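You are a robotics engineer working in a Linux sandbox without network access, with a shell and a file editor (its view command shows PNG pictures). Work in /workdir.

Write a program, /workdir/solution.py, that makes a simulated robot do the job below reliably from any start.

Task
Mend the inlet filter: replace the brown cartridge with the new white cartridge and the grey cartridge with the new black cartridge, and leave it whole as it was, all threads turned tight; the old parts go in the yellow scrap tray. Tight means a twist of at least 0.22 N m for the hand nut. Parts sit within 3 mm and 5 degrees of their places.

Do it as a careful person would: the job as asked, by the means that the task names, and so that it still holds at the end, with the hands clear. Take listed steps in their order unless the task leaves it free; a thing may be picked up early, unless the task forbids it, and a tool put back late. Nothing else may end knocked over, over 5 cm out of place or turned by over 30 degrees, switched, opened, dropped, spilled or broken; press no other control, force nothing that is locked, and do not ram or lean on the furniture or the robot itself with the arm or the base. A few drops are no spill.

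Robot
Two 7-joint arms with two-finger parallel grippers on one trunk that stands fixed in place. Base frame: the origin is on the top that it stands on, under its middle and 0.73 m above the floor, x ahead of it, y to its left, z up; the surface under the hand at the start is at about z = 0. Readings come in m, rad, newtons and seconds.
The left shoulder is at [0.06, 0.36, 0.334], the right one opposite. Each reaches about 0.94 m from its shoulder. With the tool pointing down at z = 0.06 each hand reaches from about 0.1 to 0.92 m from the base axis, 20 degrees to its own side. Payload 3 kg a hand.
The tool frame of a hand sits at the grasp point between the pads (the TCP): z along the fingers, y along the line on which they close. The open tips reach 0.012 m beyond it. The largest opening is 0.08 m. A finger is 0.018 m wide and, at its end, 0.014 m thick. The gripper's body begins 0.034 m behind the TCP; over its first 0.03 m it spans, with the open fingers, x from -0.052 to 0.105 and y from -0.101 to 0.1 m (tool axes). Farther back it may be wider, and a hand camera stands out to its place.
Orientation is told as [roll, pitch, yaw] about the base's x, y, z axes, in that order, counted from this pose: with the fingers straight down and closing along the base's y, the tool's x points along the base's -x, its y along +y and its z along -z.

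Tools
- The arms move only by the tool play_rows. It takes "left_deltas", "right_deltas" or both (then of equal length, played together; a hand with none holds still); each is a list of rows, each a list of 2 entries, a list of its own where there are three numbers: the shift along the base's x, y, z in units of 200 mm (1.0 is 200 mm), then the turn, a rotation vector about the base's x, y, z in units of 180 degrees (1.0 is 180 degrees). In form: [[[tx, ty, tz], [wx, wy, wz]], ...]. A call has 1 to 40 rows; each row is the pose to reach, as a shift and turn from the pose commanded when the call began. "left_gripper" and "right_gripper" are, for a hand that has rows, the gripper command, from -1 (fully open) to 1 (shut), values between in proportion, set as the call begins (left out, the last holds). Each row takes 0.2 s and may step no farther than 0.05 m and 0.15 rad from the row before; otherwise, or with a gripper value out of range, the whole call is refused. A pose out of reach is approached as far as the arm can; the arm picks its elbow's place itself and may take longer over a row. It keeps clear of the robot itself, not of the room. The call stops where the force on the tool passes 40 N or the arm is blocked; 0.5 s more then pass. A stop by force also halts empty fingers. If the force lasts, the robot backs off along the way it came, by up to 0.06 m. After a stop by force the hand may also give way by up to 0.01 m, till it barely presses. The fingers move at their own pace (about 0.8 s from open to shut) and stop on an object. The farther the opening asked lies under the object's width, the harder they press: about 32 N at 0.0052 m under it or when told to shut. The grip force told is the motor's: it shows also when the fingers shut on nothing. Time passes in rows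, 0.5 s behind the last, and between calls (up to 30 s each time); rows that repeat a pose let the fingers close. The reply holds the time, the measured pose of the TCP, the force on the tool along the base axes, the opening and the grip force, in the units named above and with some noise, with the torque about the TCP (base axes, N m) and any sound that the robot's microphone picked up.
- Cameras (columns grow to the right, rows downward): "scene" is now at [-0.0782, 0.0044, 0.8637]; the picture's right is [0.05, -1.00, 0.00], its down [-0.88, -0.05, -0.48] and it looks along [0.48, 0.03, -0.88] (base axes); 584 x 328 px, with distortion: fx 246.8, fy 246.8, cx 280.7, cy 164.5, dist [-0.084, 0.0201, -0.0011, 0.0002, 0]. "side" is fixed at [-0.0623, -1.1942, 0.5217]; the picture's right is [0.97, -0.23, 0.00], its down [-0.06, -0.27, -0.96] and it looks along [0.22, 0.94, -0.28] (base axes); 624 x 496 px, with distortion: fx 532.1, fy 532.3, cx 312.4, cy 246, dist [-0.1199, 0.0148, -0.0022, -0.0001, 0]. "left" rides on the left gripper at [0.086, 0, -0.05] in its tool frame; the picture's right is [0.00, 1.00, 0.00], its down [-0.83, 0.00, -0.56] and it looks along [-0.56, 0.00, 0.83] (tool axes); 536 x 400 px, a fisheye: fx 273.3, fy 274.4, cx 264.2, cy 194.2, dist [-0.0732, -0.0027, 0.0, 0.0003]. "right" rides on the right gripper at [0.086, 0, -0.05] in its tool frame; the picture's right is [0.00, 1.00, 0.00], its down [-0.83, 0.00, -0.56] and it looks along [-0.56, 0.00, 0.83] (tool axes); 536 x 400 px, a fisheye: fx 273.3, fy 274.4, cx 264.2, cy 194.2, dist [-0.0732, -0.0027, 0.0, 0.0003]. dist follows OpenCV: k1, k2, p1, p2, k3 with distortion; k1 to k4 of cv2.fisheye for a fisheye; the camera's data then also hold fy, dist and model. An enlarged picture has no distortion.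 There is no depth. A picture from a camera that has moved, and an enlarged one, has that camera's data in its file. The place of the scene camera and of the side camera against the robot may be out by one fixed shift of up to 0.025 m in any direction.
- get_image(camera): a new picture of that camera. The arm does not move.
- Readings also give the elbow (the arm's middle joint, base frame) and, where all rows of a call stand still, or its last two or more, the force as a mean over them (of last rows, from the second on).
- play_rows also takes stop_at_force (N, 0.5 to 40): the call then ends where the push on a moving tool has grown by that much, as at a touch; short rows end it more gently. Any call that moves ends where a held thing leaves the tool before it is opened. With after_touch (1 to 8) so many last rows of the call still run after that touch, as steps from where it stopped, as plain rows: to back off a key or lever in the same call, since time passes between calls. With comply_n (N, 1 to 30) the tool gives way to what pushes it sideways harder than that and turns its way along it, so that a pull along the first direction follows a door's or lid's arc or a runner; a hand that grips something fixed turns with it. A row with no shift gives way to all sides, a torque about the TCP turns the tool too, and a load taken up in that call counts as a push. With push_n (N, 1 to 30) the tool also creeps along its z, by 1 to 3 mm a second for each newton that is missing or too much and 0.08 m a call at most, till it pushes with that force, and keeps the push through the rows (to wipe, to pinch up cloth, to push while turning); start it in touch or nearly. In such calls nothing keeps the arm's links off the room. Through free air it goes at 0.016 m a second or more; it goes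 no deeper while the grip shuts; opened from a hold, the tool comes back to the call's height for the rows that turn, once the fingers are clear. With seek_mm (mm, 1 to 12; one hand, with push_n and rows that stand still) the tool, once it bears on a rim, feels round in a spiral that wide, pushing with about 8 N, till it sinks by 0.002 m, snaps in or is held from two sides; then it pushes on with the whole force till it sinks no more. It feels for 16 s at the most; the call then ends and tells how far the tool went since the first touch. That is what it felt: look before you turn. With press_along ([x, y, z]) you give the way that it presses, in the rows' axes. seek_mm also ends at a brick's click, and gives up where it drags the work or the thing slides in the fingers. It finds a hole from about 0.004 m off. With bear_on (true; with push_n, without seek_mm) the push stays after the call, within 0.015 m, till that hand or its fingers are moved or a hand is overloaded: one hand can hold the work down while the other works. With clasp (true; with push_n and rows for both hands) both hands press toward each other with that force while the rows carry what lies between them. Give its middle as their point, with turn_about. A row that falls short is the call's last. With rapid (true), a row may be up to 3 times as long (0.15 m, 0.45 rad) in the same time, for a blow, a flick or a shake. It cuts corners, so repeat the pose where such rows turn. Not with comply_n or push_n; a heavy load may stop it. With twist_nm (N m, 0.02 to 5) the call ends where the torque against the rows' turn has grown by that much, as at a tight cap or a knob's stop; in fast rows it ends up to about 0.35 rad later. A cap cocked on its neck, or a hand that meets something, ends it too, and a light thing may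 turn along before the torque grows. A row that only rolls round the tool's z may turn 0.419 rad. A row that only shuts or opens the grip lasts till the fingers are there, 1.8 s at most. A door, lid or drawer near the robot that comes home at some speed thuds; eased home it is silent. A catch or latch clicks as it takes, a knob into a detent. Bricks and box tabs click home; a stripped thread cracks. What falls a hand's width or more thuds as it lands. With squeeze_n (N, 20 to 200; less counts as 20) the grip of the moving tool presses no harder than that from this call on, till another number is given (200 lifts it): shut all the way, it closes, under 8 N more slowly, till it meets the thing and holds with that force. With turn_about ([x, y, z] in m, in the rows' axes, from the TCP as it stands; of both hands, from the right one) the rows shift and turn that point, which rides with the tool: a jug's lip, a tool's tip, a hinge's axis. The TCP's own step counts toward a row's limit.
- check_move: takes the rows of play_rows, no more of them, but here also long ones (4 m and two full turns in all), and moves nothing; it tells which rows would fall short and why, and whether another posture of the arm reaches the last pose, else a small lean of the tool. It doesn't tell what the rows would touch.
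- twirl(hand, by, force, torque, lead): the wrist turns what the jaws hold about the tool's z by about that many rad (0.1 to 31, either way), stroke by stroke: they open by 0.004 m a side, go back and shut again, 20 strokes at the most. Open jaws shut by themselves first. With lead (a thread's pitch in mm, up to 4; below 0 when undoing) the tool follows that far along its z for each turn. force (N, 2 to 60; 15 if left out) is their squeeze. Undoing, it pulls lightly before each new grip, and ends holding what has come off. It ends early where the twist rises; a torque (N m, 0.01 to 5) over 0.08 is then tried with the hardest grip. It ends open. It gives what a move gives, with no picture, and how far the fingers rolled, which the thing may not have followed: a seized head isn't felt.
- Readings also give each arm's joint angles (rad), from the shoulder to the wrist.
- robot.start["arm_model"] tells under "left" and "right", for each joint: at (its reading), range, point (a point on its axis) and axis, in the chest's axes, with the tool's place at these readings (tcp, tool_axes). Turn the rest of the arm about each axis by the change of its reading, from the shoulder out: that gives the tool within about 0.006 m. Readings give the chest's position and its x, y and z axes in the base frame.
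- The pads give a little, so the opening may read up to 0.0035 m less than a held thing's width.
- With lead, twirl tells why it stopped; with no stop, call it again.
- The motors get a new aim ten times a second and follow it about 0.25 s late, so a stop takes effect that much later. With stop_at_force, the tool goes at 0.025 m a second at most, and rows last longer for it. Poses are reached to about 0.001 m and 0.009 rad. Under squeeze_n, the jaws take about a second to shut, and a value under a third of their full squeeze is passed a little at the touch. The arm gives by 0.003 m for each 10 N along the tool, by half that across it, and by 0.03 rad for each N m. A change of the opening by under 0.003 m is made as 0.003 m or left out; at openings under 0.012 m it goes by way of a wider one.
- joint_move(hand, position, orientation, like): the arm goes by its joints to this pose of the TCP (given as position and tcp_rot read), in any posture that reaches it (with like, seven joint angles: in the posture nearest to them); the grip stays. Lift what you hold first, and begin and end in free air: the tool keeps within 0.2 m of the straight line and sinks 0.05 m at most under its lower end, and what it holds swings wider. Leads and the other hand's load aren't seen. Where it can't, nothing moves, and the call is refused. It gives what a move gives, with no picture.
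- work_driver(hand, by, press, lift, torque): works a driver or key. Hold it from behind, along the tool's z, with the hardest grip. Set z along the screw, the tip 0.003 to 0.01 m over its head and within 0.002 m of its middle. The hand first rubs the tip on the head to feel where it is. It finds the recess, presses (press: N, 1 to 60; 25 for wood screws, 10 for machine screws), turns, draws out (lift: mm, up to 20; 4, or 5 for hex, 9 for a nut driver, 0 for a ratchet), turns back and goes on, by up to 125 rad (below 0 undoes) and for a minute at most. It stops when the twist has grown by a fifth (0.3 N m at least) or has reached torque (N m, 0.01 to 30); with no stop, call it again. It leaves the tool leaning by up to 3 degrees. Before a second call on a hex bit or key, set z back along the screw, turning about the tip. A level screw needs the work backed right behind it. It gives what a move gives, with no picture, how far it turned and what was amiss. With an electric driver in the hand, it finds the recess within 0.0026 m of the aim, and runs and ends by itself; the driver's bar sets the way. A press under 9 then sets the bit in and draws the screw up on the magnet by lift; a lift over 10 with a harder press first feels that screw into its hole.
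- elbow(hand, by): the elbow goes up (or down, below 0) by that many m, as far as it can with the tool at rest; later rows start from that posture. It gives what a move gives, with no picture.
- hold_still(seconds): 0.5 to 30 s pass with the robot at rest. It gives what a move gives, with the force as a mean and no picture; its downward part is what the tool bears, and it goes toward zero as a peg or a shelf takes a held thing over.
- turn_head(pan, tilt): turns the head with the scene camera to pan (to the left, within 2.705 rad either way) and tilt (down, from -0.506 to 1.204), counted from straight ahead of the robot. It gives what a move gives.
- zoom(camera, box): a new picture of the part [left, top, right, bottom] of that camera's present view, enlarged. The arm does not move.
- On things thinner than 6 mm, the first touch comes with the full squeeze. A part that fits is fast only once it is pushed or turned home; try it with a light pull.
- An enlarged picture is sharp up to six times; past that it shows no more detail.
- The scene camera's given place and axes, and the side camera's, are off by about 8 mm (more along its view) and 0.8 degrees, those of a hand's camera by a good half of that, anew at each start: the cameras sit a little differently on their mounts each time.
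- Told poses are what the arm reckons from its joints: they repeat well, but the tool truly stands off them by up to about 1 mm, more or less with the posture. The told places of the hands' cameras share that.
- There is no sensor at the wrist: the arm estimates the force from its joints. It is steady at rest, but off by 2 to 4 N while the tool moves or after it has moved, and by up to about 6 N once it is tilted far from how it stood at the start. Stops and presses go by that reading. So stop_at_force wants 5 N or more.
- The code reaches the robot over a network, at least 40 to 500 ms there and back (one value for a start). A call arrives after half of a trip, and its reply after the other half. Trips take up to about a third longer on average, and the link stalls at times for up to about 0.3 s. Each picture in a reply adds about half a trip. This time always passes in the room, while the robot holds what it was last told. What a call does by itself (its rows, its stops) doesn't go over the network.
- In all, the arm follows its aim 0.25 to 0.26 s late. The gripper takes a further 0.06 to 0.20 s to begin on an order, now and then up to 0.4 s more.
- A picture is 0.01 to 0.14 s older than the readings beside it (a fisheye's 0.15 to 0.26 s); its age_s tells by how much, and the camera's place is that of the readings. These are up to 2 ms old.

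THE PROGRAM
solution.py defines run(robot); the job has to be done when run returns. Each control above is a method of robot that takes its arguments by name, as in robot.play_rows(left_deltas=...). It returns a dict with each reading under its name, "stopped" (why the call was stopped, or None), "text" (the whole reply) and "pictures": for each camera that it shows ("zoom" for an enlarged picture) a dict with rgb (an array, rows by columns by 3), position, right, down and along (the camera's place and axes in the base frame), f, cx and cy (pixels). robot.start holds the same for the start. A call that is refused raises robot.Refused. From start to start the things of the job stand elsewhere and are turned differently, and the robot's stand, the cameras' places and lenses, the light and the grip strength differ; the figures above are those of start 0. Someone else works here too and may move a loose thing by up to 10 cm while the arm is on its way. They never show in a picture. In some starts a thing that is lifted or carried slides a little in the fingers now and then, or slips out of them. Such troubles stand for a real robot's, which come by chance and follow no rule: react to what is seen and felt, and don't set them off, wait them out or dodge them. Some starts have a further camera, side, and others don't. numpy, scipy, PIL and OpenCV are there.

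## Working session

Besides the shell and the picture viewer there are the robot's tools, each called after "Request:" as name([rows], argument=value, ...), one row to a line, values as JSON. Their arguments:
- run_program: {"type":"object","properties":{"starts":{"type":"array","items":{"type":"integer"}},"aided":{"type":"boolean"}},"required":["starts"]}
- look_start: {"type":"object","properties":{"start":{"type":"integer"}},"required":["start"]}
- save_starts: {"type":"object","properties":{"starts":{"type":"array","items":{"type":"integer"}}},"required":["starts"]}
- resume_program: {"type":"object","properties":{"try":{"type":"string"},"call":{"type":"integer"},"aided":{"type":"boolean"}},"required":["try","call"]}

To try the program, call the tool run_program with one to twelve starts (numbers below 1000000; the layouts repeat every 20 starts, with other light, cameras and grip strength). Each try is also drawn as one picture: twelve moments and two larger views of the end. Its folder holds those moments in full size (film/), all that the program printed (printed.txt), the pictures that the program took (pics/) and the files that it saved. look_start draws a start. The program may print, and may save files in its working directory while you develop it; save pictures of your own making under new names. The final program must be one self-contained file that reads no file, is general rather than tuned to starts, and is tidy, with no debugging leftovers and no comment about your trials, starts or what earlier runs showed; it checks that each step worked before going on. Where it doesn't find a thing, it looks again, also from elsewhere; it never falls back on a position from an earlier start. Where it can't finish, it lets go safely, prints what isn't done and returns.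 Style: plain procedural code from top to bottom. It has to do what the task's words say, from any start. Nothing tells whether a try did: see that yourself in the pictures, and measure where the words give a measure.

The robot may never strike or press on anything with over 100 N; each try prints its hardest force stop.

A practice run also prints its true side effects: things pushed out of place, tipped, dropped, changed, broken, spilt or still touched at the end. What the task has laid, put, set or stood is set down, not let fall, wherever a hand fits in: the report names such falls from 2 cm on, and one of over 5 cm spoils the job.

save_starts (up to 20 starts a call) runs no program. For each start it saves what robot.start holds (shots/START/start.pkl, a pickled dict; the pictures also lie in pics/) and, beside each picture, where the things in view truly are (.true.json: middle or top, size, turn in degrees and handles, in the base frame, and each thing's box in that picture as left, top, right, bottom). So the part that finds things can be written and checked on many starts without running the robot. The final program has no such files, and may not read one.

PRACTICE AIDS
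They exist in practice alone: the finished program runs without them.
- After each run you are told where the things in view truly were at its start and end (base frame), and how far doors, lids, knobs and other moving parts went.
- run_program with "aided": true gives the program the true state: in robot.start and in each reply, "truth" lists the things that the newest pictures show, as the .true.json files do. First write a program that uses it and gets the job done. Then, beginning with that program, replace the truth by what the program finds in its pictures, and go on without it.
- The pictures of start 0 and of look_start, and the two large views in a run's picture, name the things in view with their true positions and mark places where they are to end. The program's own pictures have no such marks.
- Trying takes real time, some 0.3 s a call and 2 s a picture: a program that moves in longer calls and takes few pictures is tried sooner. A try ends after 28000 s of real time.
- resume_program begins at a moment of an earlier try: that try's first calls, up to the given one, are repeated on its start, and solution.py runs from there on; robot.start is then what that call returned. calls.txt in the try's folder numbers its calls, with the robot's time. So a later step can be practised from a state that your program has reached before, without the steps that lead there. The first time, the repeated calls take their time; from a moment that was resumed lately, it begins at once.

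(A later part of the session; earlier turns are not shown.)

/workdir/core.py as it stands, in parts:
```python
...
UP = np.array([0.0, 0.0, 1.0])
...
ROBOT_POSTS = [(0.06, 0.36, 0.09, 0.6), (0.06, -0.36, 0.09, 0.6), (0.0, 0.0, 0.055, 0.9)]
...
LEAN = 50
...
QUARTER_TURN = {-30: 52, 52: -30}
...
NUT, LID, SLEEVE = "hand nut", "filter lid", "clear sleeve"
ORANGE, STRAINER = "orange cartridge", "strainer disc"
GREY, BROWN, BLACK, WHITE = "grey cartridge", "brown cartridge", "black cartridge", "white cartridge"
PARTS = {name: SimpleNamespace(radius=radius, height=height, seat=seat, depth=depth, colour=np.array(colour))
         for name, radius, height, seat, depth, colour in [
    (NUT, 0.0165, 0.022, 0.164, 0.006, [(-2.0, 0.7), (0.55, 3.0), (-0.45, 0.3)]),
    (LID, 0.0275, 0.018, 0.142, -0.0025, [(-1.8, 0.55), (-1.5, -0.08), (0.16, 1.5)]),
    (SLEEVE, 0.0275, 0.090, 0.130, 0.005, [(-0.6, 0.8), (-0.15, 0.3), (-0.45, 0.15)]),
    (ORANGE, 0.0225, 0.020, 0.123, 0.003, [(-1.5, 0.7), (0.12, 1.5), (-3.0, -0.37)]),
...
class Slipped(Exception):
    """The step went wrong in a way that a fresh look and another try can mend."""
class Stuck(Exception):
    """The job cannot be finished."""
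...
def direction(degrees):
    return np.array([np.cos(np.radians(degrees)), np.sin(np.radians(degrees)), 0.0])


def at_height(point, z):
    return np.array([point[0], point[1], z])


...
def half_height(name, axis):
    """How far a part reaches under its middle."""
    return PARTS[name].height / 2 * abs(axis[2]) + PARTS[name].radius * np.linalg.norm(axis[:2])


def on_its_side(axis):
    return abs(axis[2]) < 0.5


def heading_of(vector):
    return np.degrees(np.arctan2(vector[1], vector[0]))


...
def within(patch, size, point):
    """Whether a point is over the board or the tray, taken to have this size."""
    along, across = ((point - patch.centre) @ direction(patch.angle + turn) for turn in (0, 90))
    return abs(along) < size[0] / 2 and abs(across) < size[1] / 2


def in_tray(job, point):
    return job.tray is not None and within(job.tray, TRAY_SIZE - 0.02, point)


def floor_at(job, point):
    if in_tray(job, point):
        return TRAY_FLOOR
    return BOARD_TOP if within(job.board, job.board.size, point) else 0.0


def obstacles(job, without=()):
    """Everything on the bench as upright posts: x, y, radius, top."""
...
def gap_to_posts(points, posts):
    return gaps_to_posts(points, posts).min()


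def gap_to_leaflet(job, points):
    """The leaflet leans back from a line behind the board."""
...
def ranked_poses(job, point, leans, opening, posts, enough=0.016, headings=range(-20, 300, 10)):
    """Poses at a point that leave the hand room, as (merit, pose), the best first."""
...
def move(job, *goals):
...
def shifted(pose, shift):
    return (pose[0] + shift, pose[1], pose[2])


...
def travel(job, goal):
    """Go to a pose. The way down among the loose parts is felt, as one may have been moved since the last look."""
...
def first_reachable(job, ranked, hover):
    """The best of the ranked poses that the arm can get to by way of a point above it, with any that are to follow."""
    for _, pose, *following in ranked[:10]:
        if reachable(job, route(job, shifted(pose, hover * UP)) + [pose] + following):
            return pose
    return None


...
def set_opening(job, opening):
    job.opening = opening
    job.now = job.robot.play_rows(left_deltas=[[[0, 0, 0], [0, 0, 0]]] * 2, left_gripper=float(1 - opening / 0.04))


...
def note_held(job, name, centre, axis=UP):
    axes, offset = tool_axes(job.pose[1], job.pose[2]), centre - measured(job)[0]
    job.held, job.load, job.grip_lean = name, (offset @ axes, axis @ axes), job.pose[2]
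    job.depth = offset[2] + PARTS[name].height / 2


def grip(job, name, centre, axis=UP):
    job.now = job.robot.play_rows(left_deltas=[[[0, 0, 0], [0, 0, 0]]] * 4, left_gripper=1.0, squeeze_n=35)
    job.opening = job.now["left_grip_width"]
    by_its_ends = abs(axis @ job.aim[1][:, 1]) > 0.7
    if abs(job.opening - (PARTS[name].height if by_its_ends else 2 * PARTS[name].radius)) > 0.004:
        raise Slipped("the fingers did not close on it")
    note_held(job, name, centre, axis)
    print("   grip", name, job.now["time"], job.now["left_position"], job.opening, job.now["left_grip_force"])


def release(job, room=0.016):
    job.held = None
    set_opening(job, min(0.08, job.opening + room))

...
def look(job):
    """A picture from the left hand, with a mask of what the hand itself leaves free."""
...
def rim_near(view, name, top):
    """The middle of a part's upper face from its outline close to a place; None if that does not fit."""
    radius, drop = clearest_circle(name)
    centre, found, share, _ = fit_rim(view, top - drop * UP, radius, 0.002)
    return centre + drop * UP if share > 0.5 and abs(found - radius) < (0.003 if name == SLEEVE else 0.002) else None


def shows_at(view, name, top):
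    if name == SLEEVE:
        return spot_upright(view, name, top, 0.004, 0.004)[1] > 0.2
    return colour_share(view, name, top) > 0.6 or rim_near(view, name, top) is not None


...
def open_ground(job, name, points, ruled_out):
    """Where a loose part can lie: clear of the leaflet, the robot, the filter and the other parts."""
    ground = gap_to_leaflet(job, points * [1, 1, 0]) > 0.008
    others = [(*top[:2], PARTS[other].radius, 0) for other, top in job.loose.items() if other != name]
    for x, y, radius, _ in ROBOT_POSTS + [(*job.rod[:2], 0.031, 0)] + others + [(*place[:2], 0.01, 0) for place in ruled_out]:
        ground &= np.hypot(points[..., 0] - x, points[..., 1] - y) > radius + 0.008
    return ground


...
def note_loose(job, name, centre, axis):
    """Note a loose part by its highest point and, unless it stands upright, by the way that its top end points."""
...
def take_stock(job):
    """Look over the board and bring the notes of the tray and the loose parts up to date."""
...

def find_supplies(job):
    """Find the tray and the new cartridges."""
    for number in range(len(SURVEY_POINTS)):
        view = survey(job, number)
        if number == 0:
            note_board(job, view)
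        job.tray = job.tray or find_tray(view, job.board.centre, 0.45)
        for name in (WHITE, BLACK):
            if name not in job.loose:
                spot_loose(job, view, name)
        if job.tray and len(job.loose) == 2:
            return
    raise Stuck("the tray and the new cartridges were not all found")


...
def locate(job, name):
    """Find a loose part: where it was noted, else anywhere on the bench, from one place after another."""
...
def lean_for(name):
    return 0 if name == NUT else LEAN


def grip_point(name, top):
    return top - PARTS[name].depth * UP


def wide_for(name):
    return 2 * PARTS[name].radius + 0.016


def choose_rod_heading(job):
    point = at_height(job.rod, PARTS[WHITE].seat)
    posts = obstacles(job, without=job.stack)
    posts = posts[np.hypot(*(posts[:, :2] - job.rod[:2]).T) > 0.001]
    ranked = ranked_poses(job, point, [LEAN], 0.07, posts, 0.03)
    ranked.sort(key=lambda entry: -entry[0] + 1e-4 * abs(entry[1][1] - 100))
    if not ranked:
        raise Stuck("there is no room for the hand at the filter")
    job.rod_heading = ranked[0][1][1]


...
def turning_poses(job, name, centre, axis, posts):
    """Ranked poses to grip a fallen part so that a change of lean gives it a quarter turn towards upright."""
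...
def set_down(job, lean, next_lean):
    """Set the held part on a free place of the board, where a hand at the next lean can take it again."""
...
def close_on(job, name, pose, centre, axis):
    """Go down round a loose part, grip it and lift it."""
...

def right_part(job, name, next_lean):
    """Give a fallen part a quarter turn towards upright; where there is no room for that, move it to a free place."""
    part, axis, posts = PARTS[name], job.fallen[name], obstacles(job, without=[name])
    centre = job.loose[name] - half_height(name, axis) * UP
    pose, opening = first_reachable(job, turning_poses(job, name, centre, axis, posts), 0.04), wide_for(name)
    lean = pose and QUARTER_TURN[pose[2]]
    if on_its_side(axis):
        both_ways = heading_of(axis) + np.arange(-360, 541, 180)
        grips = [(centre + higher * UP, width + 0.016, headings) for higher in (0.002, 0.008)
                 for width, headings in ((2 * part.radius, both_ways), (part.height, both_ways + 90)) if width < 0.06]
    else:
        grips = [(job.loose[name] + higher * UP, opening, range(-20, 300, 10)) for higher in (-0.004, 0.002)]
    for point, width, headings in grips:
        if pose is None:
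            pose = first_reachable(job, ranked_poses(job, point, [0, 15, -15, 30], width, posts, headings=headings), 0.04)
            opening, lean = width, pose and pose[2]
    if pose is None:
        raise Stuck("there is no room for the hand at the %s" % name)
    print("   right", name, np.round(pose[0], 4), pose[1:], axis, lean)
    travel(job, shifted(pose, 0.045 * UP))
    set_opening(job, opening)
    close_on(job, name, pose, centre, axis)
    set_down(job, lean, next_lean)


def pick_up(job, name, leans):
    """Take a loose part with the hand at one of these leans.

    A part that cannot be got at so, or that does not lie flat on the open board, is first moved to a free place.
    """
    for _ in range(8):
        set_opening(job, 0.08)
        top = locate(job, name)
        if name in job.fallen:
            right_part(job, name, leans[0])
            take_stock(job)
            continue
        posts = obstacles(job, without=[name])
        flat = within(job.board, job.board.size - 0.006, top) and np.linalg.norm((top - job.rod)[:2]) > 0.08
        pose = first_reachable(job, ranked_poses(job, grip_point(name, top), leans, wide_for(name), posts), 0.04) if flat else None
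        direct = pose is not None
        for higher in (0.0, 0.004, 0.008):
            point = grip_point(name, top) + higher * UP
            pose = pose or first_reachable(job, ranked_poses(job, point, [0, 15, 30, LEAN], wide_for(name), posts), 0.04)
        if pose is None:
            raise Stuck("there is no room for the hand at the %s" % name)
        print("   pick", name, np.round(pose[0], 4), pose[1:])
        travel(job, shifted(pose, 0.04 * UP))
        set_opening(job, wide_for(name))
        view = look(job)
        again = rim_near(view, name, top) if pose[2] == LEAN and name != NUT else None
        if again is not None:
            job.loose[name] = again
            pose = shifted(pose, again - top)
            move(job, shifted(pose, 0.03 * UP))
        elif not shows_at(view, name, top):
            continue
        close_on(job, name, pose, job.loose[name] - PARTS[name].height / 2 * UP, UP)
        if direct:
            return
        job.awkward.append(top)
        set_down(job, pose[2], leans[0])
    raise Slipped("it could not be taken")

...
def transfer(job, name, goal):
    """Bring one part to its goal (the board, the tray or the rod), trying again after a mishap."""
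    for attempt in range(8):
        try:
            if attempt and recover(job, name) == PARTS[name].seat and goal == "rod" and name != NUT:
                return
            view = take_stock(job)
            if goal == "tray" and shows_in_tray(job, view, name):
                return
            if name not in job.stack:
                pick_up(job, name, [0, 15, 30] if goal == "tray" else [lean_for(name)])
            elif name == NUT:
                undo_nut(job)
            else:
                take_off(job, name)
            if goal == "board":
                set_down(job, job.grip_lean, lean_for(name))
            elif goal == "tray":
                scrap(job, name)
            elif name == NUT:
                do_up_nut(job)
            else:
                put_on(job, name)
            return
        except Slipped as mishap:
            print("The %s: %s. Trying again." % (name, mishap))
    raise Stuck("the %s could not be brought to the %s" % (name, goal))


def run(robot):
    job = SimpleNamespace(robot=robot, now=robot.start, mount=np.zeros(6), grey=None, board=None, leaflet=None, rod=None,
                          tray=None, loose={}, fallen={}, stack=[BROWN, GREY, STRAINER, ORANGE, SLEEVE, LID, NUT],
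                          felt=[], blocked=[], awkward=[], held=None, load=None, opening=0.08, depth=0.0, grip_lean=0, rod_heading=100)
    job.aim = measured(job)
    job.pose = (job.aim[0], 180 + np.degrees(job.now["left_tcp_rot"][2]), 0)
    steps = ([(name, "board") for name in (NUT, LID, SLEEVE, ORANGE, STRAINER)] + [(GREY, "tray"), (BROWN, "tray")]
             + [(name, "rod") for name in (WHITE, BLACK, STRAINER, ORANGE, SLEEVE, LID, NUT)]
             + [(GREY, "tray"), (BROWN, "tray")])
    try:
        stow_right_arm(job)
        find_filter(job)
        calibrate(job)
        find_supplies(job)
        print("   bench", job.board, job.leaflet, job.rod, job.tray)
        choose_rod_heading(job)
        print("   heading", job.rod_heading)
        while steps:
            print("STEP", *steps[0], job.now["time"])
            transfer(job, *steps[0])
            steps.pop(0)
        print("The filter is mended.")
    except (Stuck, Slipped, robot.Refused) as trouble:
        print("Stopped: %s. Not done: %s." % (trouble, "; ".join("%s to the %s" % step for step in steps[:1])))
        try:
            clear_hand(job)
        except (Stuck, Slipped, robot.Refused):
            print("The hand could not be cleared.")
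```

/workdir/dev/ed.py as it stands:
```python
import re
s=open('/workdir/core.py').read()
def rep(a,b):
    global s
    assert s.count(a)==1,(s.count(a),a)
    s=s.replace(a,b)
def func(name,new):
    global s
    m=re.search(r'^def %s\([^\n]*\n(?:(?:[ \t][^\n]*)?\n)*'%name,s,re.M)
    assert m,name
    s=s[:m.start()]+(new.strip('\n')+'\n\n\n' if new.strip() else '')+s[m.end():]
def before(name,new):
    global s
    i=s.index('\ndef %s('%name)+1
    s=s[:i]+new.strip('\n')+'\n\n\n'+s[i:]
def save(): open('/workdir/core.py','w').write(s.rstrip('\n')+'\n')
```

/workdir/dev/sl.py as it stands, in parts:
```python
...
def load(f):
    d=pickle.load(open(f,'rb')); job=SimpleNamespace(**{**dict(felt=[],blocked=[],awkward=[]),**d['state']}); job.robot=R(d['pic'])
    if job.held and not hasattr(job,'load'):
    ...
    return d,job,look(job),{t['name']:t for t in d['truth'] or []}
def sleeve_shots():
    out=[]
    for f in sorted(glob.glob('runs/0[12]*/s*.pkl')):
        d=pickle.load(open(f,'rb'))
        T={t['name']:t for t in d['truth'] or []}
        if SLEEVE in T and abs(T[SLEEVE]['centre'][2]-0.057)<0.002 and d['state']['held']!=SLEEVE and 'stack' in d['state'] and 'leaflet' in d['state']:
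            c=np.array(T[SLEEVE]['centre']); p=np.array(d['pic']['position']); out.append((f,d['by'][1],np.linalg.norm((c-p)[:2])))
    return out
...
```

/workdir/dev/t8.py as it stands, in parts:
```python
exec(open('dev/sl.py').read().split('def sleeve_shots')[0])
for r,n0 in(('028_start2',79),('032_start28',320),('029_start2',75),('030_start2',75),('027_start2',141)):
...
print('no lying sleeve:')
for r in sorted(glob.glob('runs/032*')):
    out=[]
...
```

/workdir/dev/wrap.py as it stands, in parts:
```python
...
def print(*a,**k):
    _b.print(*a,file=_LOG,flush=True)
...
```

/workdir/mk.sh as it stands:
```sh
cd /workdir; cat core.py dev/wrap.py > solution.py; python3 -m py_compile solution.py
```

```bash
cd /workdir && python3 - <<'E'
exec(open('dev/ed.py').read())
rep("""    for x, y, radius, _ in ROBOT_POSTS + [(*job.rod[:2], 0.031, 0)] + others + [(*place[:2], 0.01, 0) for place in ruled_out]:
        ground &= np.hypot(points[..., 0] - x, points[..., 1] - y) > radius + 0.008
""","""    robot = [(x, y, radius + 0.04) for x, y, radius, _ in ROBOT_POSTS]
    for x, y, radius in robot + [(*job.rod[:2], 0.031)] + others + [(*place[:2], 0.01) for place in ruled_out]:
        ground &= np.hypot(points[..., 0] - x, points[..., 1] - y) > radius + 0.008
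""")
rep("others = [(*top[:2], PARTS[other].radius, 0) for","others = [(*top[:2], PARTS[other].radius) for")
save()
E
cat > dev/mc.py <<'E'
exec(open('dev/sl.py').read().split('def sleeve_shots')[0])
import copy,time
rng=np.random.default_rng(0)
S={}
for r in sorted(glob.glob('runs/032*')):
    for f in sorted(glob.glob(r+'/s*.pkl'))[8:]:
        d=pickle.load(open(f,'rb'))
        if d['by'][1]=='survey': S.setdefault((r,tuple(d['state']['stack'])),d['state'])
def states(name):
    out=[]
    for (r,st),s in S.items():
        if (st and st[-1]==name and (name not in(WHITE,BLACK))and BROWN in st) or (BROWN not in st and len(st)==([WHITE,BLACK,STRAINER,ORANGE,SLEEVE,LID,NUT]+[name]).index(name)): out.append(s)
    return out
def old(job,name,centre,axis,posts,lying):
    part=PARTS[name]
    if lying:
        if turning_poses(job,name,centre,axis,posts): return 'turn'
        both=heading_of(axis)+np.arange(-360,541,180)
        for higher in(0.002,0.008):
            for w,h in((2*part.radius,both),(part.height,both+90)):
                if w<0.06 and ranked_poses(job,centre+higher*UP,[0,15,-15,30],w+0.016,posts,headings=h): return 'old'
        for higher in(0.002,0.008,0.014) if name==SLEEVE else (0.002,0.008):
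            for al in (0,0.03,-0.03) if name==SLEEVE else (0,):
                for w,h in((2*part.radius,both),(part.height,both+90)):
                    if w<0.06 and ranked_poses(job,centre+higher*UP+al*axis,[0,15,-15,30,-30,45,60],w+0.012,posts,headings=np.r_[h,h+15,h-15]): return 'new'
    else:
        top=centre+part.height/2*UP
        for higher in(0,0.004,0.008):
            if ranked_poses(job,grip_point(name,top)+higher*UP,[0,15,30,50],wide_for(name),posts): return 'old'
        for higher in(0,0.004,0.008):
            if ranked_poses(job,grip_point(name,top)+higher*UP,[0,15,-15,30,-30,40,50,60],wide_for(name)-0.008,posts): return 'new'
    return 'none'
from collections import Counter
for name,lying in((SLEEVE,1),(SLEEVE,0),(NUT,1),(NUT,0),(ORANGE,0),(ORANGE,1),(LID,0),(WHITE,0)):
    C=Counter(); L=states(name); bad=[]; part=PARTS[name]
    while sum(C.values())<80:
        job=SimpleNamespace(**copy.deepcopy(L[rng.integers(len(L))])); job.stack=[n for n in job.stack if n!=name]; job.loose.pop(name,None); job.blocked=[]
        c=job.rod+[rng.normal(0,0.07),rng.normal(0.05,0.12),0]; axis=direction(rng.uniform(0,360)) if lying else UP
        c=at_height(c,floor_at(job,c)+half_height(name,axis)); posts=obstacles(job)
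        pts=np.array([c+t*axis*part.height/2*lying for t in(-0.7,0,0.7)])
        if gap_to_posts(pts*[1,1,0]+0.022*UP,posts[posts[:,3]>0.03])<part.radius or gap_to_leaflet(job,pts*[1,1,0]).min()<part.radius or c[0]<0.1: continue
        k=old(job,name,c,axis,posts,lying); C[k]+=1
        if k=='none': bad.append([round(float(x),2) for x in (c[0],c[1],np.linalg.norm((c-job.rod)[:2]))])
    print(name,lying,len(L),dict(C),bad[:14],flush=True)
E
time python3 dev/mc.py
```

```text
clear sleeve 1 24 {'new': 28, 'old': 42, 'turn': 10} []
clear sleeve 0 24 {'old': 80} []
hand nut 1 23 {'old': 52, 'new': 6, 'none': 18, 'turn': 4} [[0.2, -0.06, 0.08], [0.25, 0.1, 0.1], [0.12, 0.19, 0.26], [0.27, -0.01, 0.06], [0.31, 0.03, 0.07], [0.29, 0.08, 0.06], [0.33, -0.06, 0.07], [0.23, 0.01, 0.05], [0.39, 0.02, 0.07], [0.36, 0.07, 0.06], [0.25, 0.06, 0.08], [0.23, -0.08, 0.07], [0.37, 0.0, 0.06], [0.38, -0.02, 0.07]]
hand nut 0 23 {'new': 7, 'old': 72, 'none': 1} [[0.38, 0.01, 0.06]]
orange cartridge 0 24 {'old': 65, 'none': 13, 'new': 2} [[0.22, 0.23, 0.27], [0.1, 0.17, 0.26], [0.22, -0.03, 0.06], [0.12, 0.21, 0.28], [0.34, 0.03, 0.08], [0.23, -0.07, 0.13], [0.21, 0.26, 0.25], [0.15, 0.28, 0.31], [0.38, 0.01, 0.06], [0.28, 0.06, 0.06], [0.26, -0.01, 0.07], [0.14, 0.27, 0.28], [0.34, -0.05, 0.07]]
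orange cartridge 1 24 {'old': 53, 'new': 15, 'turn': 9, 'none': 3} [[0.22, 0.24, 0.23], [0.28, 0.22, 0.24], [0.17, 0.27, 0.26]]
filter lid 0 23 {'old': 78, 'new': 2} []
white cartridge 0 12 {'old': 76, 'new': 3, 'none': 1} [[0.21, 0.2, 0.21]]
real	2m11.613s
user	1m39.844s
sys	0m31.931s
```

```bash
cd /workdir && python3 - <<'E'
exec(open('dev/ed.py').read())
func('grip','''
def grip(job, name, centre, axis=UP):
    job.now = job.robot.play_rows(left_deltas=[[[0, 0, 0], [0, 0, 0]]] * 4, left_gripper=1.0, squeeze_n=35)
    job.opening = job.now["left_grip_width"]
    by_its_ends = on_its_side(axis) and abs(job.opening - PARTS[name].height) < 0.004
    if not by_its_ends and abs(job.opening - 2 * PARTS[name].radius) > 0.004:
        raise Slipped("the fingers did not close on it")
    if on_its_side(axis):
        square = direction(job.pose[1] + 90 * by_its_ends)
        axis = square if square @ axis > 0 else -square
    note_held(job, name, centre, axis)
    print("   grip", name, job.now["time"], job.now["left_position"], job.opening, job.now["left_grip_force"])
''')
func('right_part','''
def makeshift_grips(job, name):
    """Ways to take a loose part only to move it, as ranked poses with their opening, the surest first."""
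    part, axis, posts = PARTS[name], job.fallen.get(name, UP), obstacles(job, without=[name])
    top, all_round = job.loose[name], range(-20, 300, 10)
    if not on_its_side(axis):
        points = [top - (max(part.depth, 0.0) - higher) * UP for higher in (0.0, 0.004, 0.008)]
        ways = [(wide_for(name), all_round), (wide_for(name) - 0.007, all_round)]
    else:
        along = heading_of(axis) + np.arange(-360, 541, 180)
        points = [top - (part.radius - higher) * UP + shift * axis for higher in (0.002, 0.008)
                  for shift in ((0.0, 0.03, -0.03) if name == SLEEVE else (0.0,))]
        ways = [(wide_for(name), along), (wide_for(name), np.r_[along - 15, along + 15])]
        if name != SLEEVE:
            ways += [(part.height + 0.016, along + 90), (wide_for(name), all_round)]
    for opening, headings in ways:
        for point in points:
            yield ranked_poses(job, point, [0, 15, 30, -15, -30, 45], opening, posts, headings=headings), opening


def shift_part(job, name, next_lean):
    """Move a loose part to a free place of the board; a fallen one gets a quarter turn if there is room for that.

    Tells whether the hand could get at it.
    """
    axis, opening = job.fallen.get(name, UP), wide_for(name)
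    centre, pose = job.loose[name] - half_height(name, axis) * UP, None
    if name in job.fallen:
        pose = first_reachable(job, turning_poses(job, name, centre, axis, obstacles(job, without=[name])), 0.04)
    lean = pose and QUARTER_TURN[pose[2]]
    if pose is None:
        for ranked, opening in makeshift_grips(job, name):
            pose = first_reachable(job, ranked, 0.04)
            if pose is not None:
                lean = pose[2]
                break
        else:
            return False
    print("   shift", name, np.round(pose[0], 4), pose[1:], axis, lean)
    travel(job, shifted(pose, 0.045 * UP))
    set_opening(job, opening)
    close_on(job, name, pose, centre, axis)
    job.awkward.append(centre)
    set_down(job, lean, next_lean)
    return True


def make_room(job, name):
    """Move away the loose part that is most in the way of this one."""
    gaps = {other: np.linalg.norm((top - job.loose[name])[:2]) - top[2]
            for other, top in job.loose.items() if other != name and not in_tray(job, top)}
    for other in sorted(gaps, key=gaps.get):
        if gaps[other] < 0.12:
            locate(job, other)
            if shift_part(job, other, lean_for(other)):
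                return
    raise Slipped("there is no room for the hand at it")
''')
func('pick_up','''
def pick_up(job, name, leans):
    """Take a loose part with the hand at one of these leans.

    A part that cannot be got at so, or that does not stand flat on the open board, is first moved to a free place.
    """
    for _ in range(8):
        set_opening(job, 0.08)
        top, pose = locate(job, name), None
        if name not in job.fallen and within(job.board, job.board.size - 0.006, top) and np.linalg.norm((top - job.rod)[:2]) > 0.08:
            ranked = ranked_poses(job, grip_point(name, top), leans, wide_for(name), obstacles(job, without=[name]))
            pose = first_reachable(job, ranked, 0.04)
        if pose is None:
            if not shift_part(job, name, leans[0]):
                make_room(job, name)
            take_stock(job)
            continue
        print("   pick", name, np.round(pose[0], 4), pose[1:])
        travel(job, shifted(pose, 0.04 * UP))
        set_opening(job, wide_for(name))
        view = look(job)
        again = rim_near(view, name, top) if pose[2] == LEAN and name != NUT else None
        if again is not None:
            pose, top = shifted(pose, again - top), again
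            move(job, shifted(pose, 0.03 * UP))
        elif not shows_at(view, name, top):
            continue
        close_on(job, name, pose, top - PARTS[name].height / 2 * UP, UP)
        return
    raise Slipped("it could not be taken")
''')
save()
s=open('dev/mc.py').read()
a=s.index('def old('); b=s.index('from collections')
s=s[:a]+'''def old(job,name,centre,axis,posts,lying):
    note_loose(job,name,centre,axis)
    if lying and turning_poses(job,name,centre,axis,posts): return 'turn'
    for k,(r,o) in enumerate(makeshift_grips(job,name)):
        if r: return k
    job.loose={name:job.loose[name]}
    return 'after room' if any(r for r,o in makeshift_grips(job,name)) else 'none'
'''+s[b:]
s=s.replace("(SLEEVE,0),","").replace(",(LID,0),(WHITE,0)","")
open('dev/mc.py','w').write(s)
E
time python3 dev/mc.py
```

```text
clear sleeve 1 24 {2: 7, 1: 7, 0: 42, 'turn': 10, 8: 2, 7: 2, 'none': 4, 6: 4, 11: 1, 4: 1} [[0.43, -0.06, 0.14], [0.35, -0.08, 0.1], [0.25, -0.2, 0.18], [0.26, 0.3, 0.32]]
hand nut 1 23 {4: 8, 0: 27, 6: 2, 2: 5, 'none': 5, 3: 9, 'turn': 12, 7: 5, 1: 5, 5: 2} [[0.37, -0.01, 0.06], [0.38, 0.0, 0.06], [0.15, 0.22, 0.23], [0.26, 0.1, 0.1], [0.26, 0.1, 0.1]]
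hand nut 0 23 {0: 58, 'none': 14, 2: 6, 'after room': 1, 5: 1} [[0.27, 0.06, 0.07], [0.21, 0.0, 0.06], [0.33, 0.02, 0.05], [0.33, 0.0, 0.06], [0.21, 0.31, 0.3], [0.27, -0.01, 0.06], [0.24, 0.03, 0.06], [0.33, -0.01, 0.07], [0.36, 0.07, 0.06], [0.31, -0.05, 0.08], [0.23, -0.08, 0.07], [0.38, 0.02, 0.05], [0.23, -0.09, 0.07], [0.27, -0.02, 0.07]]
orange cartridge 0 24 {0: 67, 'none': 4, 1: 2, 2: 5, 'after room': 2} [[0.38, 0.05, 0.06], [0.22, 0.35, 0.33], [0.12, 0.23, 0.29], [0.37, -0.07, 0.07]]
orange cartridge 1 24 {'after room': 3, 0: 32, 6: 6, 'turn': 8, 4: 10, 1: 6, 2: 6, 5: 2, 'none': 2, 3: 3, 7: 2} [[0.15, 0.28, 0.31], [0.15, 0.21, 0.25]]
real	1m37.899s
user	1m25.155s
sys	0m12.814s
```

```bash
cd /workdir && python3 - <<'E'
exec(open('dev/ed.py').read())
rep("[0, 15, 30, -15, -30, 45]","[0, 15, 30, -15, -30, 45, 54]")
rep("for higher in (0.0, 0.004, 0.008)]\n        ways","for higher in (0.0, 0.004, 0.008, 0.011)]\n        ways")
save()
E
sed -i 's/for name,lying in(.*):/for name,lying in((NUT,0),(NUT,1),(SLEEVE,1)):/' dev/mc.py; time python3 dev/mc.py
```

```text
hand nut 0 23 {0: 69, 1: 3, 'none': 2, 2: 4, 3: 2} [[0.23, 0.06, 0.06], [0.29, 0.02, 0.06]]
hand nut 1 23 {4: 9, 0: 34, 3: 3, 7: 3, 'turn': 10, 'none': 9, 2: 6, 6: 2, 1: 3, 5: 1} [[0.27, 0.04, 0.06], [0.21, 0.32, 0.31], [0.29, -0.09, 0.08], [0.31, 0.02, 0.06], [0.27, 0.06, 0.07], [0.27, -0.01, 0.07], [0.26, 0.03, 0.06], [0.33, 0.02, 0.07], [0.28, 0.03, 0.07]]
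clear sleeve 1 24 {0: 48, 1: 9, 2: 8, 'turn': 7, 7: 2, 8: 2, 10: 1, 'none': 2, 6: 1} [[0.4, -0.04, 0.13], [0.21, 0.0, 0.06]]
real	0m46.926s
user	0m40.875s
sys	0m6.232s
```

```bash
cd /workdir && python3 - <<'E'
exec(open('dev/ed.py').read())
func('choose_rod_heading','''
def choose_rod_heading(job, name):
    """Choose from which side the hand works at the rod; the last choice stays while there is room for it."""
    posts = obstacles(job, without=job.stack + [name])
    posts = posts[np.hypot(*(posts[:, :2] - job.rod[:2]).T) > 0.001]
    ranked = ranked_poses(job, at_height(job.rod, PARTS[WHITE].seat), [LEAN], 0.07, posts, 0.03)
    headings = [pose[1] for _, pose in sorted(ranked, key=lambda entry: -entry[0] + 1e-4 * abs(entry[1][1] - 100))]
    if not headings:
        raise Stuck("there is no room for the hand at the filter")
    if job.rod_heading not in headings:
        job.rod_heading = headings[0]
        print("   heading", job.rod_heading)
''')
rep("""        choose_rod_heading(job)
        print("   heading", job.rod_heading)
""","")
rep("rod_heading=100)","rod_heading=None)")
rep("""                return
            if name not in job.stack:
""","""                return
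            choose_rod_heading(job, name)
            if name not in job.stack:
""")
rep("""        find_supplies(job)
""","""        find_supplies(job)
        choose_rod_heading(job, NUT)
""")
save()
E
sh mk.sh; python3 -m pyflakes core.py 2>/dev/null | head
```

```text
(no output)
```

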